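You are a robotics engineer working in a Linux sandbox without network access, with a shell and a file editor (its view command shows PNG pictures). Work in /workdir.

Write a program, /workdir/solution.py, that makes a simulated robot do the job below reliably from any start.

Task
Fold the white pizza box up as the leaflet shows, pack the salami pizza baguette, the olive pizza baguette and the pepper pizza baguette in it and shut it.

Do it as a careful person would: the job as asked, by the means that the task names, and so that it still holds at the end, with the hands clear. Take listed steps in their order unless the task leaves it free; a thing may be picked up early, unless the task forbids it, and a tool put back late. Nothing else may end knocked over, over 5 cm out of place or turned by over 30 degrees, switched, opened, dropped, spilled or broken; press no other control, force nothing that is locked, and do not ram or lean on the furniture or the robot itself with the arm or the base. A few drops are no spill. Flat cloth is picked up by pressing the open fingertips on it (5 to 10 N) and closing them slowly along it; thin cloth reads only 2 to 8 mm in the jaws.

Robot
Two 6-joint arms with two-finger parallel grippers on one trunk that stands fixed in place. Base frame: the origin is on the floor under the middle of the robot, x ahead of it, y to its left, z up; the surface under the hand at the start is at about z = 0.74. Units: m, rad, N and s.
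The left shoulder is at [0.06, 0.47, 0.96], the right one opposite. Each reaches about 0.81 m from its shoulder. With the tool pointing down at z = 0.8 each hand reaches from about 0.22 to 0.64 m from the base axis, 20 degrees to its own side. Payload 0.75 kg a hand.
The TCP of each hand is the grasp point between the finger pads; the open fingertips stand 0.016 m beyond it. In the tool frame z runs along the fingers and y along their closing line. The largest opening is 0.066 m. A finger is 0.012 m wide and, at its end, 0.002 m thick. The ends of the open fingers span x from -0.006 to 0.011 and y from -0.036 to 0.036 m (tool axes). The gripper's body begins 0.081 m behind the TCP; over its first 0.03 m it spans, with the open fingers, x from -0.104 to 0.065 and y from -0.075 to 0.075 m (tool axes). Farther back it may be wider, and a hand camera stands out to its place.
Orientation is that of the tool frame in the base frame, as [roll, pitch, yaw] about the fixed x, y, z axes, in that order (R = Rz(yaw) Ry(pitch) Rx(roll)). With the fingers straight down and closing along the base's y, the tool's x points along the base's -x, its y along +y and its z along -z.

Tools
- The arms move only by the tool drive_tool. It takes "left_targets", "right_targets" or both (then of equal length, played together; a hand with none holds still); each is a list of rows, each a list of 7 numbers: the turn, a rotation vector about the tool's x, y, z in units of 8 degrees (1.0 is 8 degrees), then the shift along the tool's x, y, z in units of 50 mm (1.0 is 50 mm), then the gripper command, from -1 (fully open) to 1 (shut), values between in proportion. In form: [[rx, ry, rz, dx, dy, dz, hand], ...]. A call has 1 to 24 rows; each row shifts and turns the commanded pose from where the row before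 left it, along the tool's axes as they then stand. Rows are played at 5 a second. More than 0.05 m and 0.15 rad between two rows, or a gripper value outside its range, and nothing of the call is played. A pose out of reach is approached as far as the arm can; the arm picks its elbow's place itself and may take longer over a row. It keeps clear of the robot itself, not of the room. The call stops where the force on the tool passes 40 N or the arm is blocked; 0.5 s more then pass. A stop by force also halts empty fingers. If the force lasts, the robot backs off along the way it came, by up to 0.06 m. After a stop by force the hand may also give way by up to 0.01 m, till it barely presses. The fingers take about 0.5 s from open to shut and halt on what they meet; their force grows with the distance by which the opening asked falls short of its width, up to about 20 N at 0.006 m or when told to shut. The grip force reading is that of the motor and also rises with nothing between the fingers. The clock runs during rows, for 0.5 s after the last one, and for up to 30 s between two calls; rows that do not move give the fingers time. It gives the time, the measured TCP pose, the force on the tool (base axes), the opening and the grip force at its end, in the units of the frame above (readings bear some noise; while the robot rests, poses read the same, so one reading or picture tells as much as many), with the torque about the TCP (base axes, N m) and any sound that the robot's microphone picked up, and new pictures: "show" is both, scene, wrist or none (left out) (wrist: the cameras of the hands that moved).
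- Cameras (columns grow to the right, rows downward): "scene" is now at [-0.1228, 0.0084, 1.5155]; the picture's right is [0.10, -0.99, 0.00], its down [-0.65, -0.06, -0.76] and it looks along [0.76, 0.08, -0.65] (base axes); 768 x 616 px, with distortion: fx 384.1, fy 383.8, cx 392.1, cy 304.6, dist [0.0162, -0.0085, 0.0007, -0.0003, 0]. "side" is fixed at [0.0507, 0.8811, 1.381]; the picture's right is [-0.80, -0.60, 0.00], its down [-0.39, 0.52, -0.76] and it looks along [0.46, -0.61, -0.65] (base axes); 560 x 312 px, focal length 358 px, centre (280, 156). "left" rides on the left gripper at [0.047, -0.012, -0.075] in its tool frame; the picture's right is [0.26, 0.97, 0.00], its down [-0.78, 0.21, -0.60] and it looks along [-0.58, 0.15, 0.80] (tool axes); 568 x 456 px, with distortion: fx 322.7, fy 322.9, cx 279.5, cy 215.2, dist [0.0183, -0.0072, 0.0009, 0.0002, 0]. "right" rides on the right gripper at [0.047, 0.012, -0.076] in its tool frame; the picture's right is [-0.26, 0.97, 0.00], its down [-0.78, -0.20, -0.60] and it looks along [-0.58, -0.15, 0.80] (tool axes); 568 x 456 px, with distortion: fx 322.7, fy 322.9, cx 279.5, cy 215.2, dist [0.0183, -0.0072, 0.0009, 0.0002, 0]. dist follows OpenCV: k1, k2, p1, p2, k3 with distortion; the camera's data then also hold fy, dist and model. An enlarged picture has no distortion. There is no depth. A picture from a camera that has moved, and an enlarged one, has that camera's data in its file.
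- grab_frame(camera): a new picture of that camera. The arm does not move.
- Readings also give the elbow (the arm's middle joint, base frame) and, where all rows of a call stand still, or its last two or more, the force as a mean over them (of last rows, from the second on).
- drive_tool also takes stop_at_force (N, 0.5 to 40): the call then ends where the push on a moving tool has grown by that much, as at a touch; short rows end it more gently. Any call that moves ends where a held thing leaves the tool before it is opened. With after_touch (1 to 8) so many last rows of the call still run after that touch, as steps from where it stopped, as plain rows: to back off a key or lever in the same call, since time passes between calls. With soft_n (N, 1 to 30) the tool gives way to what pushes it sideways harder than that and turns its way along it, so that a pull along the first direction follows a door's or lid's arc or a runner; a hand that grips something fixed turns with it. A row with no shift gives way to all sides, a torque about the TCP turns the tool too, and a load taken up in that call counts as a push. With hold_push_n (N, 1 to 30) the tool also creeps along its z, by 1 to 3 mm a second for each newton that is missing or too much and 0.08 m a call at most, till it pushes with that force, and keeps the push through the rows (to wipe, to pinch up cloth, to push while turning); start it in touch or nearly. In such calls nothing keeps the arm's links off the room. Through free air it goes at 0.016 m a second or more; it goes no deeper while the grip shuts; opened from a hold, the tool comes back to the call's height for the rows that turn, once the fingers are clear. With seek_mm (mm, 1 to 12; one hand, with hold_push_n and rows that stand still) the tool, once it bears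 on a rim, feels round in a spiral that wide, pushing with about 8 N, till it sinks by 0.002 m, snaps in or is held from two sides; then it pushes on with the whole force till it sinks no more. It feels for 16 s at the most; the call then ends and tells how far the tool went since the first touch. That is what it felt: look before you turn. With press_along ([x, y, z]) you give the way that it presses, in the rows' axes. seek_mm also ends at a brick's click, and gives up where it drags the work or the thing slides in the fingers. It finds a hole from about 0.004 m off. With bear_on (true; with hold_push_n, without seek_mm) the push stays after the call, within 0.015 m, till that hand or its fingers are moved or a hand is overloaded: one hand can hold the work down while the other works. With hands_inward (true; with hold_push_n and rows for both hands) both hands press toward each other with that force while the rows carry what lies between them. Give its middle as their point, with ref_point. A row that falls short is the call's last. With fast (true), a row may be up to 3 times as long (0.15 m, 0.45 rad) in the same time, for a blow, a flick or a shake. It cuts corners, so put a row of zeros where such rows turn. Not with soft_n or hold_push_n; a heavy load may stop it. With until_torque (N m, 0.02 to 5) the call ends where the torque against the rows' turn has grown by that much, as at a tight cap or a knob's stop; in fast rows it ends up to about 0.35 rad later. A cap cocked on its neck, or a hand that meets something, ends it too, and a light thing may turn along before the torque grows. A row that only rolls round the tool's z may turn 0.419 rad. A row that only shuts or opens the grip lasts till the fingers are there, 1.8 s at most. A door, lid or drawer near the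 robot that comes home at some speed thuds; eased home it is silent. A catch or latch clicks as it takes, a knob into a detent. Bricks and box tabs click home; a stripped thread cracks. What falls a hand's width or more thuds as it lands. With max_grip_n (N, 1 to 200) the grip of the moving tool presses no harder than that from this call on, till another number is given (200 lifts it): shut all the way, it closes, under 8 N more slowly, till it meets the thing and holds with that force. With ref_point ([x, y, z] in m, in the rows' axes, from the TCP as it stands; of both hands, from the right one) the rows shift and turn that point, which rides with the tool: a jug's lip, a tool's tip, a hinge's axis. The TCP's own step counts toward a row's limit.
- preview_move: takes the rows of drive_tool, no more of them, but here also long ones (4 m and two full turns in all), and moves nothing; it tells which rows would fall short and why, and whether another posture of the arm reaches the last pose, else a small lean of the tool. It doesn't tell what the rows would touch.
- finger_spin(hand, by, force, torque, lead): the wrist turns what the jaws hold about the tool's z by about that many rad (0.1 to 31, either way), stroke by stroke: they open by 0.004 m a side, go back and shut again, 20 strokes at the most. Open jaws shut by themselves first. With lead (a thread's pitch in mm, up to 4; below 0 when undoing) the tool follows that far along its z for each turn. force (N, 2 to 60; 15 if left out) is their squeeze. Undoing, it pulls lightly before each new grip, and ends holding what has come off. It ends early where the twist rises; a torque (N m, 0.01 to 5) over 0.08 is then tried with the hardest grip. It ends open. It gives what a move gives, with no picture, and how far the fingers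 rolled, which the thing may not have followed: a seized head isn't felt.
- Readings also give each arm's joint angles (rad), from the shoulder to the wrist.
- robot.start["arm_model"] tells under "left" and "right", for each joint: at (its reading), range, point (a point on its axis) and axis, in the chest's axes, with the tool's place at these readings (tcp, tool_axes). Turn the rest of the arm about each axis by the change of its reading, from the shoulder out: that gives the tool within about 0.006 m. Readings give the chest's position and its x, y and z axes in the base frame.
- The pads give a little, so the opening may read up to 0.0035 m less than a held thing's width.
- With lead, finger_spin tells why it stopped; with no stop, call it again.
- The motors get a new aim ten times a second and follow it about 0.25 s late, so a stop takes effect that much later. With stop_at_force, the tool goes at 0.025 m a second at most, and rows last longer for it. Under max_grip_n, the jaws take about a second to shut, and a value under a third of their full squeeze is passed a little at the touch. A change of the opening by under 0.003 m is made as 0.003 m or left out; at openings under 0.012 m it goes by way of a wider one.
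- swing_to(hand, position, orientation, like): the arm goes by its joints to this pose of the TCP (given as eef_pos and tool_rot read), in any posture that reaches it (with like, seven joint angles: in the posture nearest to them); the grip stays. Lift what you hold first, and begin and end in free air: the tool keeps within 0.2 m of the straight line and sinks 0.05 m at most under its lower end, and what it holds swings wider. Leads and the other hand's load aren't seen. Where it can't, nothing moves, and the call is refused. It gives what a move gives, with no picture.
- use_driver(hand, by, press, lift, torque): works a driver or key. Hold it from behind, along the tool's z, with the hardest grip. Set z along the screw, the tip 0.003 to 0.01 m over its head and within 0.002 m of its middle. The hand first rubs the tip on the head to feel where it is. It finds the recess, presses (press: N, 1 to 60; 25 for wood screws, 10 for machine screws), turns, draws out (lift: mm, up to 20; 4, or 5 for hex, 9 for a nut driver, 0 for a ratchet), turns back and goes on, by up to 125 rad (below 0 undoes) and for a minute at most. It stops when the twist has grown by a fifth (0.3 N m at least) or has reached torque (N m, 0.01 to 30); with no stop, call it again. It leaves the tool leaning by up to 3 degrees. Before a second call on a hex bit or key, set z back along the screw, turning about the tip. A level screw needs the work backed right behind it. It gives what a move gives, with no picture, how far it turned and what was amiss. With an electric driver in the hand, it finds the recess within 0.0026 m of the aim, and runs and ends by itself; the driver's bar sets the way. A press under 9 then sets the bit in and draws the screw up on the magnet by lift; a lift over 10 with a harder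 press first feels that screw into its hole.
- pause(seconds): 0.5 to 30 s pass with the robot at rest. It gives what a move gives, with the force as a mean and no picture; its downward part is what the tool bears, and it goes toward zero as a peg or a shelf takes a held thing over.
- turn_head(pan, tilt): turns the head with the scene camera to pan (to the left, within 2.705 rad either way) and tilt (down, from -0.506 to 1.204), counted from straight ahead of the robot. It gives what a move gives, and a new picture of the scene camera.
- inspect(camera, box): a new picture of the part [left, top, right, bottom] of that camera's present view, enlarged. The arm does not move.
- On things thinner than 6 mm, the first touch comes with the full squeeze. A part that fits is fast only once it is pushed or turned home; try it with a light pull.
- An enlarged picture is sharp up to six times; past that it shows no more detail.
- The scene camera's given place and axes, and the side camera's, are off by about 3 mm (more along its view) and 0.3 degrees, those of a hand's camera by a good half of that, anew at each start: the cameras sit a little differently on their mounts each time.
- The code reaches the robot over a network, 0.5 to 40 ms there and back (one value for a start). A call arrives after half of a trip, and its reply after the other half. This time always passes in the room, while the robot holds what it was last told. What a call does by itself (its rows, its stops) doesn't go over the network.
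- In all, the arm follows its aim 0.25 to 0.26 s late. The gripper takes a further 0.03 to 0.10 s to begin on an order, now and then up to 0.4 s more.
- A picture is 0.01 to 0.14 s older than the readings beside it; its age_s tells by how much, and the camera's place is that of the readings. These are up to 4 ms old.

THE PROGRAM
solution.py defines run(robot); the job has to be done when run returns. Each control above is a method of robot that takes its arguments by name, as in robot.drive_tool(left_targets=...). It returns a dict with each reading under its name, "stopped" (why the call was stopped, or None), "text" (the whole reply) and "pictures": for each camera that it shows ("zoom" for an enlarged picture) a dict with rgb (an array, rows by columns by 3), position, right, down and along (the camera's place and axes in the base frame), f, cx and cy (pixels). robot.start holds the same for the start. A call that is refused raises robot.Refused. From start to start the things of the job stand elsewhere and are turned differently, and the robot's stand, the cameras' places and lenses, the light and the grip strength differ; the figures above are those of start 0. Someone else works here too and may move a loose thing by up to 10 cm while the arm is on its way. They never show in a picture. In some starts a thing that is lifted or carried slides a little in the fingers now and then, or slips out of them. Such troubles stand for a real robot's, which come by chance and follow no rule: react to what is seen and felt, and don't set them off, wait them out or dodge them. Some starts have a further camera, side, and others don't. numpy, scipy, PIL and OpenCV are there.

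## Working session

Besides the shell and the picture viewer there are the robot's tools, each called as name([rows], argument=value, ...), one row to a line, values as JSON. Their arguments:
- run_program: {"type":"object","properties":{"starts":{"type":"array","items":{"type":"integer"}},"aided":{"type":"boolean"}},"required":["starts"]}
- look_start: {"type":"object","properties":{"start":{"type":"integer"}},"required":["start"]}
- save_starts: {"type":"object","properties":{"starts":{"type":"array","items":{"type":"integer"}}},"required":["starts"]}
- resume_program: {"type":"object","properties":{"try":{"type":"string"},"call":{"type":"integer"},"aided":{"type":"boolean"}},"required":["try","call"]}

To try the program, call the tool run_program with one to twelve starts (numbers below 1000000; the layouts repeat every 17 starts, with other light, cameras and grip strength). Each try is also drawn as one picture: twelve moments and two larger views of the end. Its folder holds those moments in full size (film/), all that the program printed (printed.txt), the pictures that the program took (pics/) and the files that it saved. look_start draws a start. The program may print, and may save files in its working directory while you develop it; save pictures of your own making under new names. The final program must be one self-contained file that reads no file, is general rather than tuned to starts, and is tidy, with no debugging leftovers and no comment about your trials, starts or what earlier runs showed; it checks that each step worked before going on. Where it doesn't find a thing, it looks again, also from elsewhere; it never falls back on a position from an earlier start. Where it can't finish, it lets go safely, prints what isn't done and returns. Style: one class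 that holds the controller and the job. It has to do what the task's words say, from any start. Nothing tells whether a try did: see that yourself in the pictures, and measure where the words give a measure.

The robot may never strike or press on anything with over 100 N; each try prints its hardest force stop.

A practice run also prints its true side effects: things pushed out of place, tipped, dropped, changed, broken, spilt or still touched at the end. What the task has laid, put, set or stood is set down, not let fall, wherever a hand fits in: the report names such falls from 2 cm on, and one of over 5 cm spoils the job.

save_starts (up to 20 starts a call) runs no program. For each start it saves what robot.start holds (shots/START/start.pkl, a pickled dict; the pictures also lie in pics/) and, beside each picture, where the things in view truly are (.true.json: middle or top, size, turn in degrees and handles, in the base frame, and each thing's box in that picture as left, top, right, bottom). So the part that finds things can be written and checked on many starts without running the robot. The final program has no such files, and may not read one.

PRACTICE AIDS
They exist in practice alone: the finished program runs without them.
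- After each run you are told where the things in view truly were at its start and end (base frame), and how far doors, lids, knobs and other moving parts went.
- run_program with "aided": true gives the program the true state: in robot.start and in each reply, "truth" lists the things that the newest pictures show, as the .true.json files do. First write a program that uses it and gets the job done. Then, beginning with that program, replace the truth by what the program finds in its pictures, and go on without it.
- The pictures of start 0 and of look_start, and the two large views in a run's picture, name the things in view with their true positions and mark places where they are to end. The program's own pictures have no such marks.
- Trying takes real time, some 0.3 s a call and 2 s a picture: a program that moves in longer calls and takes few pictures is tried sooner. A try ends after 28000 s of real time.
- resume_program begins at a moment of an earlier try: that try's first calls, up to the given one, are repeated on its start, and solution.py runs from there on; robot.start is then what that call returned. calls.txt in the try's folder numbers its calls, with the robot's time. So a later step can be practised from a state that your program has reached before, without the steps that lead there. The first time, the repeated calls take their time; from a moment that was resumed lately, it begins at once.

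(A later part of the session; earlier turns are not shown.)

run_program(starts=[308,309,310,311,312,313,315,317,318,319,321,322])

```text
start 308: the program ran to its end; ended at 1624 s after 656 calls; force stops 1, the hardest at 40 N; side effects: none; picture: runs/094_start308/film.png
truly, at the start (base frame, m): white pizza box middle [0.461, 0.281, 0.741], turned -3.0 degrees; salami pizza baguette middle [0.536, -0.107, 0.754], turned 87.0 degrees; white pizza box inside top [0.461, 0.283, 0.743], turned -3.0 degrees; olive pizza baguette middle [0.456, -0.097, 0.754], turned 85.0 degrees; pepper pizza baguette middle [0.377, -0.086, 0.754], turned 83.0 degrees; white pizza box left front ear middle [0.324, 0.155, 0.741], turned to -0.0 degrees (shut 90.0, open 0.0); white pizza box left side middle [0.33, 0.287, 0.741], turned to 0.0 degrees (shut 90.0, open 0.0); white pizza box front wall middle [0.455, 0.15, 0.741], turned to -0.0 degrees (shut 90.0, open 0.0); white pizza box wall top middle [0.454, 0.122, 0.741], turned to -0.0 degrees (shut 90.0, open 0.0); white pizza box inner wall middle [0.453, 0.095, 0.741], turned to 0.0 degrees (shut 90.0, open 0.0); baking tray middle [0.456, -0.097, 0.746], turned 85.0 degrees; white pizza box left back ear middle [0.336, 0.418, 0.741], turned to 0.0 degrees (shut 90.0, open 0.0); white pizza box back wall middle [0.467, 0.412, 0.741], turned to 0.0 degrees (shut 90.0, open 0.0); white pizza box right front ear middle [0.586, 0.143, 0.741], turned to -0.0 degrees (shut 90.0, open 0.0); white pizza box right side middle [0.592, 0.275, 0.741], turned to 0.0 degrees (shut 90.0, open 0.0); white pizza box right back ear middle [0.598, 0.406, 0.741], turned to 0.0 degrees (shut 90.0, open 0.0)
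truly, at the end (base frame, m): white pizza box middle [0.424, 0.174, 0.741], turned -1.0 degrees; salami pizza baguette middle [0.485, 0.176, 0.753], turned 89.0 degrees; white pizza box inside top [0.424, 0.176, 0.743], turned -1.0 degrees; olive pizza baguette middle [0.36, 0.174, 0.753], turned 89.0 degrees; pepper pizza baguette middle [0.422, 0.178, 0.753], turned 89.0 degrees; blue t-shirt middle [0.49, -0.395, 0.779], its own corners (two of the hem, then the upper outer ends) [[0.409, -0.39, 0.746], [0.485, -0.372, 0.745], [0.506, -0.493, 0.745], [0.429, -0.322, 0.747]], the middle of its top edge [0.582, -0.448, 0.746], 17% lying open; white tub middle [0.481, -0.405, 0.777], turned -90.0 degrees; green shorts middle [0.477, 0.867, 0.777], its own corners (two of the hem, then the upper outer ends) [[0.425, 0.876, 0.745], [0.43, 0.759, 0.745], [0.538, 0.744, 0.747], [0.565, 0.894, 0.747]], the middle of its top edge [0.493, 0.789, 0.745], 18% lying open; red tub middle [0.476, 0.858, 0.777], turned -90.0 degrees; white pizza box left back ear middle [0.346, 0.279, 0.766], turned to 90.0 degrees (shut 90.0, open 0.0)
truly, parts that move: white pizza box left front ear turns from 90 (shut) to 0 (open) degrees: -0 at the start, -13 to 148.9 on the way, 89.6 at the end; white pizza box left side turns from 90 (shut) to 0 (open) degrees: 0 at the start, 0 to 142.1 on the way, 89.5 at the end; white pizza box front wall turns from 90 (shut) to 0 (open) degrees: -0 at the start, -1.1 to 90.6 on the way, 89.4 at the end; white pizza box wall top turns from 90 (shut) to 0 (open) degrees: -0 at the start, -0.1 to 97.3 on the way, 91.5 at the end; white pizza box inner wall turns from 90 (shut) to 0 (open) degrees: 0 at the start, 0 to 111.1 on the way, 87.6 at the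 end; white pizza box left back ear turns from 90 (shut) to 0 (open) degrees: 0 at the start, -13.3 to 149.8 on the way, 90 at the end; white pizza box back wall turns from 90 (shut) to 0 (open) degrees: 0 at the start, -1.2 to 90.5 on the way, 90.5 at the end; white pizza box right front ear turns from 90 (shut) to 0 (open) degrees: -0 at the start, -18.1 to 138.3 on the way, 89.6 at the end
The box is folded, packed and shut.

start 309: the program ran to its end; ended at 1537 s after 606 calls; force stops 0; side effects: none; picture: runs/094_start309/film.png
truly, at the start (base frame, m): white pizza box middle [0.459, 0.186, 0.741], turned -13.0 degrees; salami pizza baguette middle [0.436, -0.161, 0.754], turned -95.0 degrees; white pizza box inside top [0.459, 0.187, 0.743], turned -13.0 degrees; olive pizza baguette middle [0.515, -0.174, 0.754], turned -97.0 degrees; pepper pizza baguette middle [0.594, -0.187, 0.754], turned -99.0 degrees; white pizza box left front ear middle [0.302, 0.085, 0.741], turned to -0.0 degrees (shut 90.0, open 0.0); white pizza box front wall middle [0.43, 0.058, 0.741], turned to -0.0 degrees (shut 90.0, open 0.0); white pizza box wall top middle [0.424, 0.03, 0.741], turned to -0.0 degrees (shut 90.0, open 0.0); white pizza box left side middle [0.331, 0.214, 0.741], turned to 0.0 degrees (shut 90.0, open 0.0); white pizza box inner wall middle [0.418, 0.004, 0.741], turned to 0.0 degrees (shut 90.0, open 0.0); baking tray middle [0.515, -0.174, 0.746], turned -97.0 degrees; white pizza box right front ear middle [0.558, 0.028, 0.741], turned to -0.0 degrees (shut 90.0, open 0.0); blue t-shirt middle [0.49, -0.445, 0.779], its own corners (two of the hem, then the upper outer ends) [[0.409, -0.44, 0.746], [0.485, -0.422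, 0.745], [0.506, -0.543, 0.745], [0.429, -0.372, 0.747]], the middle of its top edge [0.582, -0.498, 0.746], 17% lying open; white pizza box left back ear middle [0.36, 0.342, 0.741], turned to 0.0 degrees (shut 90.0, open 0.0); white pizza box right side middle [0.587, 0.157, 0.741], turned to 0.0 degrees (shut 90.0, open 0.0); white pizza box back wall middle [0.488, 0.314, 0.741], turned to -0.0 degrees (shut 90.0, open 0.0)
truly, at the end (base frame, m): white pizza box middle [0.42, 0.145, 0.741], turned -4.0 degrees; salami pizza baguette middle [0.483, 0.145, 0.753], turned -88.0 degrees; white pizza box inside top [0.42, 0.147, 0.743], turned -4.0 degrees; olive pizza baguette middle [0.359, 0.151, 0.753], turned -95.0 degrees; pepper pizza baguette middle [0.421, 0.146, 0.753], turned -94.0 degrees; blue t-shirt middle [0.49, -0.445, 0.779], its own corners (two of the hem, then the upper outer ends) [[0.409, -0.44, 0.746], [0.485, -0.422, 0.745], [0.506, -0.543, 0.745], [0.429, -0.372, 0.747]], the middle of its top edge [0.582, -0.498, 0.746], 17% lying open; white tub middle [0.481, -0.455, 0.777], turned -90.0 degrees; green shorts middle [0.477, 0.817, 0.777], its own corners (two of the hem, then the upper outer ends) [[0.425, 0.826, 0.745], [0.43, 0.709, 0.745], [0.538, 0.694, 0.747], [0.565, 0.844, 0.747]], the middle of its top edge [0.493, 0.739, 0.745], 18% lying open; red tub middle [0.476, 0.808, 0.777], turned -90.0 degrees
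truly, parts that move: white pizza box left front ear turns from 90 (shut) to 0 (open) degrees: -0 at the start, -11.8 to 144.1 on the way, 89.6 at the end; white pizza box front wall turns from 90 (shut) to 0 (open) degrees: -0 at the start, -0.4 to 90.6 on the way, 89.4 at the end; white pizza box wall top turns from 90 (shut) to 0 (open) degrees: -0 at the start, -0.1 to 97 on the way, 89.7 at the end; white pizza box left side turns from 90 (shut) to 0 (open) degrees: 0 at the start, 0 to 141.5 on the way, 89.4 at the end; white pizza box inner wall turns from 90 (shut) to 0 (open) degrees: 0 at the start, 0 to 109.5 on the way, 89.5 at the end; white pizza box right front ear turns from 90 (shut) to 0 (open) degrees: -0 at the start, -13.7 to 144.1 on the way, 89.6 at the end; white pizza box left back ear turns from 90 (shut) to 0 (open) degrees: 0 at the start, -12.1 to 149.5 on the way, 91.7 at the end; white pizza box right side turns from 90 (shut) to 0 (open) degrees: 0 at the start, 0 to 142.4 on the way, 89.4 at the end
The box is folded, packed and shut.

start 310: the program ran to its end; ended at 1629 s after 641 calls; force stops 1, the hardest at 40 N; side effects: none; picture: runs/094_start310/film.png
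truly, at the start (base frame, m): white pizza box middle [0.505, 0.224, 0.741], turned -8.0 degrees; salami pizza baguette middle [0.416, -0.107, 0.754], turned -87.0 degrees; white pizza box inside top [0.505, 0.225, 0.743], turned -8.0 degrees; olive pizza baguette middle [0.496, -0.108, 0.754], turned -89.0 degrees; pepper pizza baguette middle [0.576, -0.11, 0.754], turned -91.0 degrees; white pizza box left side middle [0.375, 0.243, 0.741], turned to 0.0 degrees (shut 90.0, open 0.0); baking tray middle [0.496, -0.108, 0.746], turned -89.0 degrees; white pizza box left front ear middle [0.356, 0.112, 0.741], turned to -0.0 degrees (shut 90.0, open 0.0); white pizza box left back ear middle [0.394, 0.372, 0.741], turned to 0.0 degrees (shut 90.0, open 0.0); white pizza box front wall middle [0.485, 0.094, 0.741], turned to -0.0 degrees (shut 90.0, open 0.0); white pizza box back wall middle [0.524, 0.354, 0.741], turned to -0.0 degrees (shut 90.0, open 0.0); white pizza box inner wall middle [0.477, 0.039, 0.741], turned to 0.0 degrees (shut 90.0, open 0.0); white pizza box wall top middle [0.481, 0.066, 0.741], turned to -0.0 degrees (shut 90.0, open 0.0); white pizza box right side middle [0.634, 0.204, 0.741], turned to 0.0 degrees (shut 90.0, open 0.0); white pizza box right front ear middle [0.615, 0.073, 0.741], turned to -0.0 degrees (shut 90.0, open 0.0); white pizza box right back ear middle [0.653, 0.334, 0.741], turned to 0.0 degrees (shut 90.0, open 0.0)
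truly, at the end (base frame, m): white pizza box middle [0.421, 0.171, 0.741], turned -2.0 degrees; salami pizza baguette middle [0.483, 0.168, 0.753], turned -94.0 degrees; white pizza box inside top [0.421, 0.173, 0.743], turned -2.0 degrees; olive pizza baguette middle [0.358, 0.167, 0.753], turned -83.0 degrees; pepper pizza baguette middle [0.417, 0.17, 0.753], turned -91.0 degrees; blue t-shirt middle [0.49, -0.395, 0.779], its own corners (two of the hem, then the upper outer ends) [[0.409, -0.39, 0.746], [0.485, -0.372, 0.745], [0.506, -0.493, 0.745], [0.429, -0.322, 0.747]], the middle of its top edge [0.582, -0.448, 0.746], 17% lying open; white tub middle [0.481, -0.405, 0.777], turned -90.0 degrees; green shorts middle [0.477, 0.867, 0.777], its own corners (two of the hem, then the upper outer ends) [[0.425, 0.876, 0.745], [0.43, 0.759, 0.745], [0.538, 0.744, 0.747], [0.565, 0.894, 0.747]], the middle of its top edge [0.493, 0.789, 0.745], 18% lying open; red tub middle [0.476, 0.858, 0.777], turned -90.0 degrees; white pizza box left back ear middle [0.345, 0.276, 0.766], turned to 92.0 degrees (shut 90.0, open 0.0)
truly, parts that move: white pizza box left side turns from 90 (shut) to 0 (open) degrees: 0 at the start, 0 to 141.8 on the way, 89.4 at the end; white pizza box left front ear turns from 90 (shut) to 0 (open) degrees: -0 at the start, -12.5 to 148.3 on the way, 89.6 at the end; white pizza box left back ear turns from 90 (shut) to 0 (open) degrees: 0 at the start, -12.8 to 150.1 on the way, 92 at the end; white pizza box front wall turns from 90 (shut) to 0 (open) degrees: -0 at the start, -0.6 to 90.6 on the way, 89.4 at the end; white pizza box back wall turns from 90 (shut) to 0 (open) degrees: -0 at the start, -0.7 to 90.6 on the way, 90.5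 at the end; white pizza box inner wall turns from 90 (shut) to 0 (open) degrees: 0 at the start, 0 to 109.6 on the way, 89 at the end; white pizza box wall top turns from 90 (shut) to 0 (open) degrees: -0 at the start, -0.1 to 97.3 on the way, 90.2 at the end; white pizza box right side turns from 90 (shut) to 0 (open) degrees: 0 at the start, 0 to 142.6 on the way, 89.4 at the end
The box is folded, packed and shut.

start 311: the program ran to its end; ended at 1596 s after 639 calls; force stops 0; side effects: none; picture: runs/094_start311/film.png
truly, at the start (base frame, m): white pizza box middle [0.474, 0.236, 0.741], turned -10.0 degrees; salami pizza baguette middle [0.466, -0.117, 0.754], turned -88.0 degrees; white pizza box inside top [0.475, 0.238, 0.743], turned -10.0 degrees; olive pizza baguette middle [0.546, -0.12, 0.754], turned -90.0 degrees; pepper pizza baguette middle [0.626, -0.123, 0.754], turned -92.0 degrees; white pizza box left side middle [0.345, 0.259, 0.741], turned to 0.0 degrees (shut 90.0, open 0.0); white pizza box left front ear middle [0.322, 0.128, 0.741], turned to -0.0 degrees (shut 90.0, open 0.0); white pizza box inner wall middle [0.442, 0.052, 0.741], turned to 0.0 degrees (shut 90.0, open 0.0); baking tray middle [0.546, -0.12, 0.746], turned -90.0 degrees; white pizza box front wall middle [0.452, 0.107, 0.741], turned to -0.0 degrees (shut 90.0, open 0.0); white pizza box left back ear middle [0.368, 0.387, 0.741], turned to 0.0 degrees (shut 90.0, open 0.0); white pizza box wall top middle [0.447, 0.079, 0.741], turned to -0.0 degrees (shut 90.0, open 0.0); white pizza box back wall middle [0.497, 0.365, 0.741], turned to -0.0 degrees (shut 90.0, open 0.0); white pizza box right side middle [0.604, 0.213, 0.741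], turned to 0.0 degrees (shut 90.0, open 0.0); blue t-shirt middle [0.49, -0.395, 0.779], its own corners (two of the hem, then the upper outer ends) [[0.409, -0.39, 0.746], [0.485, -0.372, 0.745], [0.506, -0.493, 0.745], [0.429, -0.322, 0.747]], the middle of its top edge [0.582, -0.448, 0.746], 17% lying open; white pizza box right front ear middle [0.58, 0.083, 0.741], turned to -0.0 degrees (shut 90.0, open 0.0)
truly, at the end (base frame, m): white pizza box middle [0.416, 0.172, 0.741], turned -3.0 degrees; salami pizza baguette middle [0.478, 0.161, 0.753], turned -102.0 degrees; white pizza box inside top [0.416, 0.173, 0.743], turned -3.0 degrees; olive pizza baguette middle [0.354, 0.168, 0.753], turned -88.0 degrees; pepper pizza baguette middle [0.417, 0.177, 0.753], turned -93.0 degrees; blue t-shirt middle [0.49, -0.395, 0.779], its own corners (two of the hem, then the upper outer ends) [[0.409, -0.39, 0.746], [0.485, -0.372, 0.745], [0.506, -0.493, 0.745], [0.429, -0.322, 0.747]], the middle of its top edge [0.582, -0.448, 0.746], 17% lying open; white tub middle [0.481, -0.405, 0.777], turned -90.0 degrees; green shorts middle [0.477, 0.867, 0.777], its own corners (two of the hem, then the upper outer ends) [[0.425, 0.876, 0.745], [0.43, 0.759, 0.745], [0.538, 0.744, 0.747], [0.565, 0.894, 0.747]], the middle of its top edge [0.493, 0.789, 0.745], 18% lying open; red tub middle [0.476, 0.858, 0.777], turned -90.0 degrees; white pizza box left back ear middle [0.342, 0.279, 0.766], turned to 90.0 degrees (shut 90.0, open 0.0)
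truly, parts that move: white pizza box left side turns from 90 (shut) to 0 (open) degrees: 0 at the start, 0 to 141.4 on the way, 89.5 at the end; white pizza box left front ear turns from 90 (shut) to 0 (open) degrees: -0 at the start, -11.5 to 145.7 on the way, 89.6 at the end; white pizza box inner wall turns from 90 (shut) to 0 (open) degrees: 0 at the start, 0 to 109.5 on the way, 86.5 at the end; white pizza box front wall turns from 90 (shut) to 0 (open) degrees: -0 at the start, -0.6 to 90.6 on the way, 89.4 at the end; white pizza box left back ear turns from 90 (shut) to 0 (open) degrees: 0 at the start, -11.8 to 150.9 on the way, 90 at the end; white pizza box wall top turns from 90 (shut) to 0 (open) degrees: -0 at the start, -0.2 to 97.2 on the way, 92.7 at the end; white pizza box back wall turns from 90 (shut) to 0 (open) degrees: -0 at the start, -0.3 to 90.5 on the way, 90.5 at the end; white pizza box right side turns from 90 (shut) to 0 (open) degrees: 0 at the start, 0 to 143.6 on the way, 89.5 at the end
The box is folded, packed and shut.

start 312: the program ran to its end; ended at 1586 s after 620 calls; force stops 0; side effects: none; picture: runs/094_start312/film.png
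truly, at the start (base frame, m): white pizza box middle [0.462, 0.227, 0.741], turned 19.0 degrees; salami pizza baguette middle [0.414, -0.111, 0.754], turned -88.0 degrees; white pizza box inside top [0.462, 0.228, 0.743], turned 19.0 degrees; olive pizza baguette middle [0.494, -0.113, 0.754], turned -90.0 degrees; pepper pizza baguette middle [0.574, -0.116, 0.754], turned -92.0 degrees; white pizza box left side middle [0.338, 0.185, 0.741], turned to 0.0 degrees (shut 90.0, open 0.0); white pizza box left back ear middle [0.297, 0.309, 0.741], turned to 0.0 degrees (shut 90.0, open 0.0); white pizza box back wall middle [0.421, 0.351, 0.741], turned to -0.0 degrees (shut 90.0, open 0.0); white pizza box left front ear middle [0.38, 0.059, 0.741], turned to 0.0 degrees (shut 90.0, open 0.0); white pizza box front wall middle [0.504, 0.102, 0.741], turned to -0.0 degrees (shut 90.0, open 0.0); white pizza box left lid wing middle [0.264, 0.435, 0.741], turned to 0.0 degrees (shut 90.0, open 0.0); white pizza box right side middle [0.587, 0.268, 0.741], turned to 0.0 degrees (shut 90.0, open 0.0); white pizza box wall top middle [0.513, 0.076, 0.741], turned to -0.0 degrees (shut 90.0, open 0.0); baking tray middle [0.494, -0.113, 0.746], turned -90.0 degrees; white pizza box lid middle [0.38, 0.47, 0.741], turned to -0.0 degrees (shut 90.0, open 0.0); white pizza box right back ear middle [0.545, 0.392, 0.741], turned to 0.0 degrees (shut 90.0, open 0.0)
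truly, at the end (base frame, m): white pizza box middle [0.415, 0.171, 0.741], turned -1.0 degrees; salami pizza baguette middle [0.477, 0.163, 0.753], turned -97.0 degrees; white pizza box inside top [0.415, 0.173, 0.743], turned -1.0 degrees; olive pizza baguette middle [0.353, 0.17, 0.753], turned -85.0 degrees; pepper pizza baguette middle [0.414, 0.172, 0.753], turned -91.0 degrees; blue t-shirt middle [0.49, -0.395, 0.779], its own corners (two of the hem, then the upper outer ends) [[0.409, -0.39, 0.746], [0.485, -0.372, 0.745], [0.506, -0.493, 0.745], [0.429, -0.322, 0.747]], the middle of its top edge [0.582, -0.448, 0.746], 17% lying open; white tub middle [0.481, -0.405, 0.777], turned -90.0 degrees; green shorts middle [0.477, 0.867, 0.777], its own corners (two of the hem, then the upper outer ends) [[0.425, 0.876, 0.745], [0.43, 0.759, 0.745], [0.538, 0.744, 0.747], [0.565, 0.894, 0.747]], the middle of its top edge [0.493, 0.789, 0.745], 18% lying open; red tub middle [0.476, 0.858, 0.777], turned -90.0 degrees; white pizza box left back ear middle [0.338, 0.276, 0.766], turned to 90.0 degrees (shut 90.0, open 0.0)
truly, parts that move: white pizza box left side turns from 90 (shut) to 0 (open) degrees: 0 at the start, -0.4 to 142.1 on the way, 89.5 at the end; white pizza box left back ear turns from 90 (shut) to 0 (open) degrees: 0 at the start, -13.3 to 150.4 on the way, 90 at the end; white pizza box back wall turns from 90 (shut) to 0 (open) degrees: -0 at the start, -0.7 to 90.5 on the way, 90.5 at the end; white pizza box left front ear turns from 90 (shut) to 0 (open) degrees: 0 at the start, -13 to 145.6 on the way, 89.6 at the end; white pizza box front wall turns from 90 (shut) to 0 (open) degrees: -0 at the start, -0.9 to 90.6 on the way, 89.4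 at the end; white pizza box left lid wing turns from 90 (shut) to 0 (open) degrees: 0 at the start, 0 to 146.3 on the way, 87.9 at the end; white pizza box right side turns from 90 (shut) to 0 (open) degrees: 0 at the start, 0 to 143.9 on the way, 89.5 at the end; white pizza box wall top turns from 90 (shut) to 0 (open) degrees: -0 at the start, -0.1 to 97.2 on the way, 90.7 at the end
The box is folded, packed and shut.

start 313: the program ran to its end; ended at 1571 s after 620 calls; force stops 0; side effects: none; picture: runs/094_start313/film.png
truly, at the start (base frame, m): white pizza box middle [0.522, 0.278, 0.741], turned -16.0 degrees; salami pizza baguette middle [0.427, -0.048, 0.754], turned -94.0 degrees; white pizza box inside top [0.522, 0.279, 0.743], turned -16.0 degrees; olive pizza baguette middle [0.507, -0.059, 0.754], turned -96.0 degrees; pepper pizza baguette middle [0.586, -0.07, 0.754], turned -98.0 degrees; white pizza box left side middle [0.396, 0.313, 0.741], turned to 0.0 degrees (shut 90.0, open 0.0); white pizza box left back ear middle [0.431, 0.439, 0.741], turned to 0.0 degrees (shut 90.0, open 0.0); white pizza box left front ear middle [0.36, 0.186, 0.741], turned to -0.0 degrees (shut 90.0, open 0.0); white pizza box back wall middle [0.558, 0.404, 0.741], turned to -0.0 degrees (shut 90.0, open 0.0); white pizza box front wall middle [0.486, 0.151, 0.741], turned to -0.0 degrees (shut 90.0, open 0.0); white pizza box wall top middle [0.479, 0.125, 0.741], turned to -0.0 degrees (shut 90.0, open 0.0); white pizza box inner wall middle [0.471, 0.098, 0.741], turned to 0.0 degrees (shut 90.0, open 0.0); white pizza box right side middle [0.648, 0.242, 0.741], turned to 0.0 degrees (shut 90.0, open 0.0); white pizza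 box left lid wing middle [0.476, 0.562, 0.741], turned to 0.0 degrees (shut 90.0, open 0.0); baking tray middle [0.507, -0.059, 0.746], turned -96.0 degrees; white pizza box right back ear middle [0.683, 0.368, 0.741], turned to 0.0 degrees (shut 90.0, open 0.0)
truly, at the end (base frame, m): white pizza box middle [0.471, 0.187, 0.741], turned -1.0 degrees; salami pizza baguette middle [0.532, 0.183, 0.753], turned -94.0 degrees; white pizza box inside top [0.471, 0.189, 0.743], turned -1.0 degrees; olive pizza baguette middle [0.406, 0.183, 0.753], turned -84.0 degrees; pepper pizza baguette middle [0.468, 0.187, 0.753], turned -91.0 degrees; white pizza box left back ear middle [0.394, 0.29, 0.766], turned to 92.9 degrees (shut 90.0, open 0.0); blue t-shirt middle [0.54, -0.345, 0.779], its own corners (two of the hem, then the upper outer ends) [[0.459, -0.34, 0.746], [0.535, -0.322, 0.745], [0.556, -0.443, 0.745], [0.479, -0.272, 0.747]], the middle of its top edge [0.632, -0.398, 0.746], 17% lying open
truly, parts that move: white pizza box left side turns from 90 (shut) to 0 (open) degrees: 0 at the start, 0 to 140.8 on the way, 89.3 at the end; white pizza box left back ear turns from 90 (shut) to 0 (open) degrees: 0 at the start, -10.7 to 150.7 on the way, 92.9 at the end; white pizza box left front ear turns from 90 (shut) to 0 (open) degrees: -0 at the start, -10.3 to 149.8 on the way, 89.6 at the end; white pizza box back wall turns from 90 (shut) to 0 (open) degrees: -0 at the start, -0.4 to 90.6 on the way, 90.6 at the end; white pizza box front wall turns from 90 (shut) to 0 (open) degrees: -0 at the start, -0.4 to 90.6 on the way, 89.5 at the end; white pizza box wall top turns from 90 (shut) to 0 (open) degrees: -0 at the start, -0.2 to 97 on the way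, 82.8 at the end; white pizza box inner wall turns from 90 (shut) to 0 (open) degrees: 0 at the start, 0 to 109.4 on the way, 96.3 at the end; white pizza box right side turns from 90 (shut) to 0 (open) degrees: 0 at the start, 0 to 142.2 on the way, 89.3 at the end
The box is folded, packed and shut.

start 315: the program ran to its end; ended at 1719 s after 718 calls; force stops 0; side effects: none; picture: runs/094_start315/film.png
truly, at the start (base frame, m): white pizza box middle [0.447, 0.224, 0.741], turned 11.0 degrees; salami pizza baguette middle [0.534, -0.117, 0.754], turned 91.0 degrees; white pizza box inside top [0.446, 0.226, 0.743], turned 11.0 degrees; olive pizza baguette middle [0.454, -0.112, 0.754], turned 89.0 degrees; pepper pizza baguette middle [0.374, -0.108, 0.754], turned 87.0 degrees; baking tray middle [0.454, -0.112, 0.746], turned 89.0 degrees; white pizza box back wall middle [0.421, 0.353, 0.741], turned to -0.0 degrees (shut 90.0, open 0.0); white pizza box left front ear middle [0.344, 0.069, 0.741], turned to 0.0 degrees (shut 90.0, open 0.0); white pizza box inner wall middle [0.483, 0.042, 0.741], turned to 0.0 degrees (shut 90.0, open 0.0); white pizza box right back ear middle [0.549, 0.378, 0.741], turned to 0.0 degrees (shut 90.0, open 0.0); white pizza box right side middle [0.575, 0.25, 0.741], turned to 0.0 degrees (shut 90.0, open 0.0); white pizza box wall top middle [0.478, 0.068, 0.741], turned to -0.0 degrees (shut 90.0, open 0.0); white pizza box left back ear middle [0.293, 0.327, 0.741], turned to 0.0 degrees (shut 90.0, open 0.0); white pizza box left side middle [0.318, 0.199, 0.741], turned to 0.0 degrees (shut 90.0, open 0.0); white pizza box front wall middle [0.472, 0.096, 0.741], turned to -0.0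 degrees (shut 90.0, open 0.0); white pizza box lid middle [0.396, 0.477, 0.741], turned to -0.0 degrees (shut 90.0, open 0.0)
truly, at the end (base frame, m): white pizza box middle [0.423, 0.171, 0.741], turned 0.0 degrees; salami pizza baguette middle [0.484, 0.168, 0.753], turned 89.0 degrees; white pizza box inside top [0.423, 0.173, 0.743], turned 0.0 degrees; olive pizza baguette middle [0.358, 0.169, 0.753], turned 90.0 degrees; pepper pizza baguette middle [0.421, 0.169, 0.753], turned 90.0 degrees; blue t-shirt middle [0.49, -0.395, 0.779], its own corners (two of the hem, then the upper outer ends) [[0.409, -0.39, 0.746], [0.485, -0.372, 0.745], [0.506, -0.493, 0.745], [0.429, -0.322, 0.747]], the middle of its top edge [0.582, -0.448, 0.746], 17% lying open; white tub middle [0.481, -0.405, 0.777], turned -90.0 degrees; green shorts middle [0.477, 0.867, 0.777], its own corners (two of the hem, then the upper outer ends) [[0.425, 0.876, 0.745], [0.43, 0.759, 0.745], [0.538, 0.744, 0.747], [0.565, 0.894, 0.747]], the middle of its top edge [0.493, 0.789, 0.745], 18% lying open; red tub middle [0.476, 0.858, 0.777], turned -90.0 degrees
truly, parts that move: white pizza box back wall turns from 90 (shut) to 0 (open) degrees: -0 at the start, -0.5 to 90.6 on the way, 90.6 at the end; white pizza box left front ear turns from 90 (shut) to 0 (open) degrees: 0 at the start, -11 to 150.4 on the way, 89.6 at the end; white pizza box inner wall turns from 90 (shut) to 0 (open) degrees: 0 at the start, 0 to 109.8 on the way, 95 at the end; white pizza box right back ear turns from 90 (shut) to 0 (open) degrees: 0 at the start, -14.8 to 149.8 on the way, 92.8 at the end; white pizza box right side turns from 90 (shut) to 0 (open) degrees: 0 at the start, 0 to 142.8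 on the way, 89.5 at the end; white pizza box wall top turns from 90 (shut) to 0 (open) degrees: -0 at the start, -0.1 to 97.3 on the way, 84.2 at the end; white pizza box left back ear turns from 90 (shut) to 0 (open) degrees: 0 at the start, -11.3 to 150.8 on the way, 92.8 at the end; white pizza box left side turns from 90 (shut) to 0 (open) degrees: 0 at the start, 0 to 141.1 on the way, 89.5 at the end
Trying to pack the salami baguette: the salami baguette is out of reach.
Trying to pack the salami baguette: the salami baguette is out of reach.
Trying to pack the salami baguette: the salami baguette is out of reach.
The box is folded, packed and shut.

start 317: the program ran to its end; ended at 647 s after 243 calls; force stops 0; side effects: none; picture: runs/094_start317/film.png
truly, at the start (base frame, m): white pizza box middle [0.463, 0.219, 0.741], turned -2.0 degrees; salami pizza baguette middle [0.573, -0.129, 0.754], turned 90.0 degrees; white pizza box inside top [0.463, 0.221, 0.743], turned -2.0 degrees; olive pizza baguette middle [0.493, -0.123, 0.754], turned 88.0 degrees; pepper pizza baguette middle [0.413, -0.117, 0.754], turned 86.0 degrees; white pizza box left side middle [0.332, 0.224, 0.741], turned to 0.0 degrees (shut 90.0, open 0.0); white pizza box left front ear middle [0.328, 0.091, 0.741], turned to -0.0 degrees (shut 90.0, open 0.0); white pizza box front wall middle [0.458, 0.088, 0.741], turned to -0.0 degrees (shut 90.0, open 0.0); white pizza box wall top middle [0.458, 0.06, 0.741], turned to -0.0 degrees (shut 90.0, open 0.0); white pizza box inner wall middle [0.457, 0.033, 0.741], turned to 0.0 degrees (shut 90.0, open 0.0); white pizza box left back ear middle [0.337, 0.354, 0.741], turned to 0.0 degrees (shut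 90.0, open 0.0); white pizza box back wall middle [0.468, 0.35, 0.741], turned to -0.0 degrees (shut 90.0, open 0.0); baking tray middle [0.493, -0.123, 0.746], turned 88.0 degrees; white pizza box right side middle [0.594, 0.214, 0.741], turned to 0.0 degrees (shut 90.0, open 0.0); white pizza box right front ear middle [0.589, 0.082, 0.741], turned to -0.0 degrees (shut 90.0, open 0.0); white pizza box right back ear middle [0.599, 0.345, 0.741], turned to 0.0 degrees (shut 90.0, open 0.0)
truly, at the end (base frame, m): white pizza box middle [0.397, 0.211, 0.741], turned -1.0 degrees; salami pizza baguette middle [0.573, -0.129, 0.754], turned 90.0 degrees; white pizza box inside top [0.397, 0.213, 0.743], turned -1.0 degrees; olive pizza baguette middle [0.493, -0.123, 0.754], turned 88.0 degrees; pepper pizza baguette middle [0.413, -0.117, 0.754], turned 86.0 degrees; white pizza box lid flap middle [0.401, 0.59, 0.742], turned to 0.1 degrees (shut 90.0, open 0.0); white pizza box left lid wing middle [0.278, 0.473, 0.742], turned to 0.0 degrees (shut 90.0, open 0.0); white pizza box lid middle [0.4, 0.468, 0.742], turned to -0.9 degrees (shut 90.0, open 0.0); blue t-shirt middle [0.49, -0.395, 0.779], its own corners (two of the hem, then the upper outer ends) [[0.409, -0.39, 0.746], [0.485, -0.372, 0.745], [0.507, -0.493, 0.745], [0.429, -0.322, 0.747]], the middle of its top edge [0.582, -0.448, 0.746], 17% lying open; white pizza box left back ear middle [0.289, 0.343, 0.766], turned to -0.1 degrees (shut 90.0, open 0.0); white tub middle [0.481, -0.405, 0.777], turned -90.0 degrees; white pizza box right lid wing middle [0.521, 0.47, 0.742], turned to 1.0 degrees (shut 90.0, open 0.0); white pizza box back wall middle [0.398, 0.342, 0.742], turned to 0.7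 degrees (shut 90.0, open 0.0); green shorts middle [0.476, 0.868, 0.777], its own corners (two of the hem, then the upper outer ends) [[0.424, 0.876, 0.745], [0.429, 0.759, 0.745], [0.538, 0.745, 0.747], [0.564, 0.894, 0.747]], the middle of its top edge [0.493, 0.79, 0.745], 18% lying open; red tub middle [0.476, 0.858, 0.777], turned -90.0 degrees; white pizza box right back ear middle [0.513, 0.34, 0.764], turned to 0.4 degrees (shut 90.0, open 0.0)
truly, parts that move: white pizza box left side turns from 90 (shut) to 0 (open) degrees: 0 at the start, 0 to 141.1 on the way, 83.7 at the end; white pizza box left front ear turns from 90 (shut) to 0 (open) degrees: -0 at the start, -10.9 to 1 on the way, 0.9 at the end; white pizza box front wall turns from 90 (shut) to 0 (open) degrees: -0 at the start, -0 to 0.5 on the way, 0.1 at the end; white pizza box wall top turns from 90 (shut) to 0 (open) degrees: -0 at the start, -0.1 to -0 on the way, -0 at the end; white pizza box inner wall turns from 90 (shut) to 0 (open) degrees: 0 at the start, 0 to 0 on the way, -0 at the end; white pizza box left back ear turns from 90 (shut) to 0 (open) degrees: 0 at the start, -11.2 to 0.1 on the way, -0.1 at the end; white pizza box back wall turns from 90 (shut) to 0 (open) degrees: -0 at the start, -0.5 to 13.3 on the way, 0.7 at the end; white pizza box right side turns from 90 (shut) to 0 (open) degrees: 0 at the start, 0 to 117.7 on the way, 69.1 at the end
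Trying to raise the far side wall: the left hand doesn't hold the card.
Stopped: could not raise the far side wall. Not done: raise the far side wall, set the near side wall upright, fold the ears in, lock the front wall, raise the lid, fold the near wing in, fold the far wing in, fold the flap in, let go of the box, pack the salami baguette, pack the olive baguette, pack the pepper baguette, put the tray back, shut the lid.

start 318: the program ran to its end; ended at 690 s after 271 calls; force stops 0; side effects: none; picture: runs/094_start318/film.png
truly, at the start (base frame, m): white pizza box middle [0.452, 0.033, 0.741], turned -3.0 degrees; salami pizza baguette middle [0.438, -0.314, 0.754], turned -82.0 degrees; white pizza box inside top [0.452, 0.035, 0.743], turned -3.0 degrees; olive pizza baguette middle [0.518, -0.309, 0.754], turned -84.0 degrees; pepper pizza baguette middle [0.598, -0.303, 0.754], turned -86.0 degrees; white pizza box left side middle [0.321, 0.04, 0.741], turned to 0.0 degrees (shut 90.0, open 0.0); white pizza box left back ear middle [0.328, 0.171, 0.741], turned to 0.0 degrees (shut 90.0, open 0.0); white pizza box back wall middle [0.459, 0.164, 0.741], turned to -0.0 degrees (shut 90.0, open 0.0); baking tray middle [0.518, -0.309, 0.746], turned -84.0 degrees; white pizza box left front ear middle [0.314, -0.092, 0.741], turned to -0.0 degrees (shut 90.0, open 0.0); blue t-shirt middle [0.49, -0.595, 0.779], its own corners (two of the hem, then the upper outer ends) [[0.409, -0.59, 0.746], [0.485, -0.572, 0.745], [0.506, -0.693, 0.745], [0.429, -0.522, 0.747]], the middle of its top edge [0.582, -0.648, 0.746], 17% lying open; white pizza box front wall middle [0.445, -0.098, 0.741], turned to -0.0 degrees (shut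 90.0, open 0.0); white pizza box left lid wing middle [0.345, 0.3, 0.741], turned to 0.0 degrees (shut 90.0, open 0.0); white tub middle [0.481, -0.605, 0.777], turned -90.0 degrees; white pizza box wall top middle [0.443, -0.126, 0.741], turned to -0.0 degrees (shut 90.0, open 0.0); white pizza box lid middle [0.466, 0.29, 0.741], turned to 0.0 degrees (shut 90.0, open 0.0)
truly, at the end (base frame, m): white pizza box middle [0.379, 0.084, 0.741], turned 0.0 degrees; salami pizza baguette middle [0.438, -0.314, 0.754], turned -82.0 degrees; white pizza box inside top [0.379, 0.086, 0.743], turned 0.0 degrees; olive pizza baguette middle [0.518, -0.309, 0.754], turned -84.0 degrees; pepper pizza baguette middle [0.598, -0.303, 0.754], turned -86.0 degrees; blue t-shirt middle [0.49, -0.595, 0.779], its own corners (two of the hem, then the upper outer ends) [[0.409, -0.59, 0.746], [0.485, -0.572, 0.745], [0.506, -0.693, 0.745], [0.429, -0.522, 0.747]], the middle of its top edge [0.582, -0.648, 0.746], 17% lying open; green shorts middle [0.477, 0.668, 0.777], its own corners (two of the hem, then the upper outer ends) [[0.425, 0.677, 0.745], [0.43, 0.559, 0.745], [0.538, 0.545, 0.747], [0.565, 0.694, 0.747]], the middle of its top edge [0.493, 0.59, 0.745], 18% lying open; white tub middle [0.481, -0.605, 0.777], turned -90.0 degrees; red tub middle [0.476, 0.658, 0.777], turned -90.0 degrees; white pizza box lid flap middle [0.378, 0.463, 0.742], turned to 0.0 degrees (shut 90.0, open 0.0); white pizza box left lid wing middle [0.257, 0.344, 0.742], turned to 0.2 degrees (shut 90.0, open 0.0); white pizza box lid middle [0.378, 0.342, 0.742], turned to -1.5 degrees (shut 90.0, open 0.0)
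truly, parts that move: white pizza box left side turns from 90 (shut) to 0 (open) degrees: 0 at the start, 0 to 140.7 on the way, 83.4 at the end; white pizza box left back ear turns from 90 (shut) to 0 (open) degrees: 0 at the start, -10.3 to 0.2 on the way, -0.9 at the end; white pizza box back wall turns from 90 (shut) to 0 (open) degrees: -0 at the start, -0.3 to 14.4 on the way, 1.2 at the end; white pizza box left front ear turns from 90 (shut) to 0 (open) degrees: -0 at the start, -10 to 1.1 on the way, 1 at the end; white pizza box front wall turns from 90 (shut) to 0 (open) degrees: -0 at the start, -0.1 to 0.3 on the way, 0.1 at the end; white pizza box left lid wing turns from 90 (shut) to 0 (open) degrees: 0 at the start, 0 to 0.4 on the way, 0.2 at the end; white pizza box wall top turns from 90 (shut) to 0 (open) degrees: -0 at the start, -0 to -0 on the way, -0 at the end; white pizza box lid turns from 90 (shut) to 0 (open) degrees: 0 at the start, -1.6 to 6 on the way, -1.5 at the end
Trying to raise the far side wall: the left hand doesn't hold the card.
Stopped: could not raise the far side wall. Not done: raise the far side wall, set the near side wall upright, fold the ears in, lock the front wall, raise the lid, fold the near wing in, fold the far wing in, fold the flap in, let go of the box, pack the salami baguette, pack the olive baguette, pack the pepper baguette, put the tray back, shut the lid.

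start 319: the program ran to its end; ended at 1555 s after 623 calls; force stops 0; side effects: none; picture: runs/094_start319/film.png
truly, at the start (base frame, m): white pizza box middle [0.509, 0.272, 0.741], turned 13.0 degrees; salami pizza baguette middle [0.413, -0.077, 0.754], turned -82.0 degrees; white pizza box inside top [0.509, 0.274, 0.743], turned 13.0 degrees; olive pizza baguette middle [0.493, -0.071, 0.754], turned -84.0 degrees; pepper pizza baguette middle [0.573, -0.065, 0.754], turned -86.0 degrees; white pizza box left side middle [0.381, 0.242, 0.741], turned to 0.0 degrees (shut 90.0, open 0.0); white pizza box left front ear middle [0.412, 0.113, 0.741], turned to -0.0 degrees (shut 90.0, open 0.0); white pizza box left back ear middle [0.351, 0.369, 0.741], turned to 0.0 degrees (shut 90.0, open 0.0); white pizza box front wall middle [0.54, 0.145, 0.741], turned to -0.0 degrees (shut 90.0, open 0.0); baking tray middle [0.493, -0.071, 0.746], turned -84.0 degrees; white pizza box wall top middle [0.546, 0.118, 0.741], turned to -0.0 degrees (shut 90.0, open 0.0); white pizza box back wall middle [0.478, 0.4, 0.741], turned to -0.0 degrees (shut 90.0, open 0.0); white pizza box inner wall middle [0.552, 0.091, 0.741], turned to 0.0 degrees (shut 90.0, open 0.0); white pizza box left lid wing middle [0.33, 0.498, 0.741], turned to 0.0 degrees (shut 90.0, open 0.0); white pizza box right side middle [0.637, 0.303, 0.741], turned to 0.0 degrees (shut 90.0, open 0.0); white pizza box right front ear middle [0.667, 0.174, 0.741], turned to -0.0 degrees (shut 90.0, open 0.0)
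truly, at the end (base frame, m): white pizza box middle [0.47, 0.177, 0.741], turned -1.0 degrees; salami pizza baguette middle [0.531, 0.171, 0.753], turned -95.0 degrees; white pizza box inside top [0.47, 0.179, 0.743], turned -1.0 degrees; olive pizza baguette middle [0.406, 0.172, 0.753], turned -83.0 degrees; pepper pizza baguette middle [0.467, 0.176, 0.753], turned -90.0 degrees; white pizza box left back ear middle [0.392, 0.282, 0.766], turned to 90.2 degrees (shut 90.0, open 0.0); blue t-shirt middle [0.54, -0.345, 0.779], its own corners (two of the hem, then the upper outer ends) [[0.459, -0.34, 0.746], [0.535, -0.322, 0.745], [0.556, -0.443, 0.745], [0.479, -0.272, 0.747]], the middle of its top edge [0.632, -0.398, 0.746], 17% lying open
truly, parts that move: white pizza box left side turns from 90 (shut) to 0 (open) degrees: 0 at the start, 0 to 139.2 on the way, 89.2 at the end; white pizza box left front ear turns from 90 (shut) to 0 (open) degrees: -0 at the start, -6.9 to 153.8 on the way, 89.6 at the end; white pizza box left back ear turns from 90 (shut) to 0 (open) degrees: 0 at the start, -7.2 to 150.2 on the way, 90.2 at the end; white pizza box front wall turns from 90 (shut) to 0 (open) degrees: -0 at the start, -0.9 to 90.8 on the way, 89.5 at the end; white pizza box wall top turns from 90 (shut) to 0 (open) degrees: -0 at the start, -0.1 to 97.5 on the way, 83.5 at the end; white pizza box back wall turns from 90 (shut) to 0 (open) degrees: -0 at the start, -0.4 to 90.5 on the way, 90.5 at the end; white pizza box inner wall turns from 90 (shut) to 0 (open) degrees: 0 at the start, 0 to 109.9 on the way, 95.6 at the end; white pizza box left lid wing turns from 90 (shut) to 0 (open) degrees: 0 at the start, -1.5 to 144.8 on the way, 87.7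 at the end
The box is folded, packed and shut.

start 321: the program ran to its end; ended at 1613 s after 652 calls; force stops 0; side effects: none; picture: runs/094_start321/film.png
truly, at the start (base frame, m): white pizza box middle [0.498, 0.267, 0.741], turned -2.0 degrees; salami pizza baguette middle [0.464, -0.072, 0.754], turned -85.0 degrees; white pizza box inside top [0.499, 0.268, 0.743], turned -2.0 degrees; olive pizza baguette middle [0.544, -0.071, 0.754], turned -87.0 degrees; pepper pizza baguette middle [0.624, -0.07, 0.754], turned -89.0 degrees; white pizza box left side middle [0.367, 0.272, 0.741], turned to 0.0 degrees (shut 90.0, open 0.0); white pizza box left front ear middle [0.362, 0.14, 0.741], turned to -0.0 degrees (shut 90.0, open 0.0); white pizza box front wall middle [0.493, 0.136, 0.741], turned to -0.0 degrees (shut 90.0, open 0.0); white pizza box wall top middle [0.492, 0.108, 0.741], turned to -0.0 degrees (shut 90.0, open 0.0); white pizza box left back ear middle [0.373, 0.403, 0.741], turned to 0.0 degrees (shut 90.0, open 0.0); white pizza box inner wall middle [0.491, 0.08, 0.741], turned to 0.0 degrees (shut 90.0, open 0.0); baking tray middle [0.544, -0.071, 0.746], turned -87.0 degrees; white pizza box back wall middle [0.504, 0.398, 0.741], turned to -0.0 degrees (shut 90.0, open 0.0); white pizza box right side middle [0.63, 0.262, 0.741], turned to 0.0 degrees (shut 90.0, open 0.0); blue t-shirt middle [0.49, -0.345, 0.779], its own corners (two of the hem, then the upper outer ends) [[0.409, -0.34, 0.746], [0.485, -0.322, 0.745], [0.507, -0.443, 0.745], [0.429, -0.272, 0.747]], the middle of its top edge [0.582, -0.398, 0.746], 17% lying open; white pizza box right front ear middle [0.624, 0.129, 0.741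], turned to -0.0 degrees (shut 90.0, open 0.0)
truly, at the end (base frame, m): white pizza box middle [0.416, 0.163, 0.741], turned -5.0 degrees; salami pizza baguette middle [0.481, 0.155, 0.753], turned -98.0 degrees; white pizza box inside top [0.416, 0.165, 0.743], turned -5.0 degrees; olive pizza baguette middle [0.357, 0.164, 0.753], turned -89.0 degrees; pepper pizza baguette middle [0.418, 0.165, 0.753], turned -93.0 degrees; blue t-shirt middle [0.49, -0.345, 0.779], its own corners (two of the hem, then the upper outer ends) [[0.409, -0.34, 0.746], [0.485, -0.322, 0.745], [0.507, -0.443, 0.745], [0.429, -0.272, 0.747]], the middle of its top edge [0.582, -0.398, 0.746], 17% lying open; white tub middle [0.481, -0.355, 0.777], turned -90.0 degrees; white pizza box left back ear middle [0.345, 0.272, 0.766], turned to 90.5 degrees (shut 90.0, open 0.0)
truly, parts that move: white pizza box left side turns from 90 (shut) to 0 (open) degrees: 0 at the start, 0 to 141.4 on the way, 89.5 at the end; white pizza box left front ear turns from 90 (shut) to 0 (open) degrees: -0 at the start, -11.6 to 157.3 on the way, 89.6 at the end; white pizza box front wall turns from 90 (shut) to 0 (open) degrees: -0 at the start, -0.4 to 90.7 on the way, 89.4 at the end; white pizza box wall top turns from 90 (shut) to 0 (open) degrees: -0 at the start, -0.1 to 97.3 on the way, 85.4 at the end; white pizza box left back ear turns from 90 (shut) to 0 (open) degrees: 0 at the start, -11.9 to 149.9 on the way, 90.5 at the end; white pizza box inner wall turns from 90 (shut) to 0 (open) degrees: 0 at the start, 0 to 109.4 on the way, 93.8 at the end; white pizza box back wall turns from 90 (shut) to 0 (open) degrees: -0 at the start, -0.5 to 90.5 on the way, 90.5 at the end; white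 pizza box right side turns from 90 (shut) to 0 (open) degrees: 0 at the start, 0 to 142.9 on the way, 89.5 at the end
The box is folded, packed and shut.

start 322: the program ran to its end; ended at 1571 s after 628 calls; force stops 0; side effects: none; picture: runs/094_start322/film.png
truly, at the start (base frame, m): white pizza box middle [0.447, 0.169, 0.741], turned -2.0 degrees; salami pizza baguette middle [0.464, -0.155, 0.754], turned -95.0 degrees; white pizza box inside top [0.447, 0.171, 0.743], turned -2.0 degrees; olive pizza baguette middle [0.543, -0.168, 0.754], turned -97.0 degrees; pepper pizza baguette middle [0.622, -0.181, 0.754], turned -99.0 degrees; white pizza box left side middle [0.316, 0.172, 0.741], turned to 0.0 degrees (shut 90.0, open 0.0); white pizza box left front ear middle [0.312, 0.04, 0.741], turned to -0.0 degrees (shut 90.0, open 0.0); baking tray middle [0.543, -0.168, 0.746], turned -97.0 degrees; white pizza box inner wall middle [0.442, -0.018, 0.741], turned to 0.0 degrees (shut 90.0, open 0.0); white pizza box front wall middle [0.443, 0.038, 0.741], turned to -0.0 degrees (shut 90.0, open 0.0); white pizza box wall top middle [0.443, 0.01, 0.741], turned to -0.0 degrees (shut 90.0, open 0.0); white pizza box left back ear middle [0.32, 0.303, 0.741], turned to 0.0 degrees (shut 90.0, open 0.0); white pizza box back wall middle [0.451, 0.3, 0.741], turned to -0.0 degrees (shut 90.0, open 0.0); blue t-shirt middle [0.49, -0.445, 0.779], its own corners (two of the hem, then the upper outer ends) [[0.409, -0.44, 0.746], [0.485, -0.422, 0.745], [0.506, -0.543, 0.745], [0.429, -0.372, 0.747]], the middle of its top edge [0.582, -0.498, 0.746], 17% lying open; white pizza box right side middle [0.578, 0.165, 0.741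], turned to 0.0 degrees (shut 90.0, open 0.0); white pizza box right front ear middle [0.574, 0.033, 0.741], turned to -0.0 degrees (shut 90.0, open 0.0)
truly, at the end (base frame, m): white pizza box middle [0.418, 0.149, 0.741], turned -1.0 degrees; salami pizza baguette middle [0.481, 0.156, 0.753], turned -81.0 degrees; white pizza box inside top [0.418, 0.151, 0.743], turned -1.0 degrees; olive pizza baguette middle [0.36, 0.159, 0.753], turned -96.0 degrees; pepper pizza baguette middle [0.419, 0.152, 0.753], turned -85.0 degrees; blue t-shirt middle [0.49, -0.445, 0.779], its own corners (two of the hem, then the upper outer ends) [[0.409, -0.44, 0.746], [0.485, -0.422, 0.745], [0.506, -0.543, 0.745], [0.429, -0.372, 0.747]], the middle of its top edge [0.582, -0.498, 0.746], 17% lying open; white tub middle [0.481, -0.455, 0.777], turned -90.0 degrees; green shorts middle [0.477, 0.817, 0.777], its own corners (two of the hem, then the upper outer ends) [[0.425, 0.826, 0.745], [0.43, 0.709, 0.745], [0.538, 0.694, 0.747], [0.565, 0.844, 0.747]], the middle of its top edge [0.493, 0.739, 0.745], 18% lying open; red tub middle [0.476, 0.808, 0.777], turned -90.0 degrees
truly, parts that move: white pizza box left side turns from 90 (shut) to 0 (open) degrees: 0 at the start, 0 to 141.7 on the way, 89.4 at the end; white pizza box left front ear turns from 90 (shut) to 0 (open) degrees: -0 at the start, -12.2 to 142.9 on the way, 89.6 at the end; white pizza box inner wall turns from 90 (shut) to 0 (open) degrees: 0 at the start, 0 to 109.6 on the way, 88.8 at the end; white pizza box front wall turns from 90 (shut) to 0 (open) degrees: -0 at the start, -0.3 to 90.6 on the way, 89.4 at the end; white pizza box wall top turns from 90 (shut) to 0 (open) degrees: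 -0 at the start, -0.2 to 97 on the way, 90.3 at the end; white pizza box left back ear turns from 90 (shut) to 0 (open) degrees: 0 at the start, -12.5 to 150 on the way, 90 at the end; white pizza box back wall turns from 90 (shut) to 0 (open) degrees: -0 at the start, -0.5 to 90.5 on the way, 90.5 at the end; white pizza box right side turns from 90 (shut) to 0 (open) degrees: 0 at the start, 0 to 143.5 on the way, 89.4 at the end
The box is folded, packed and shut.
```

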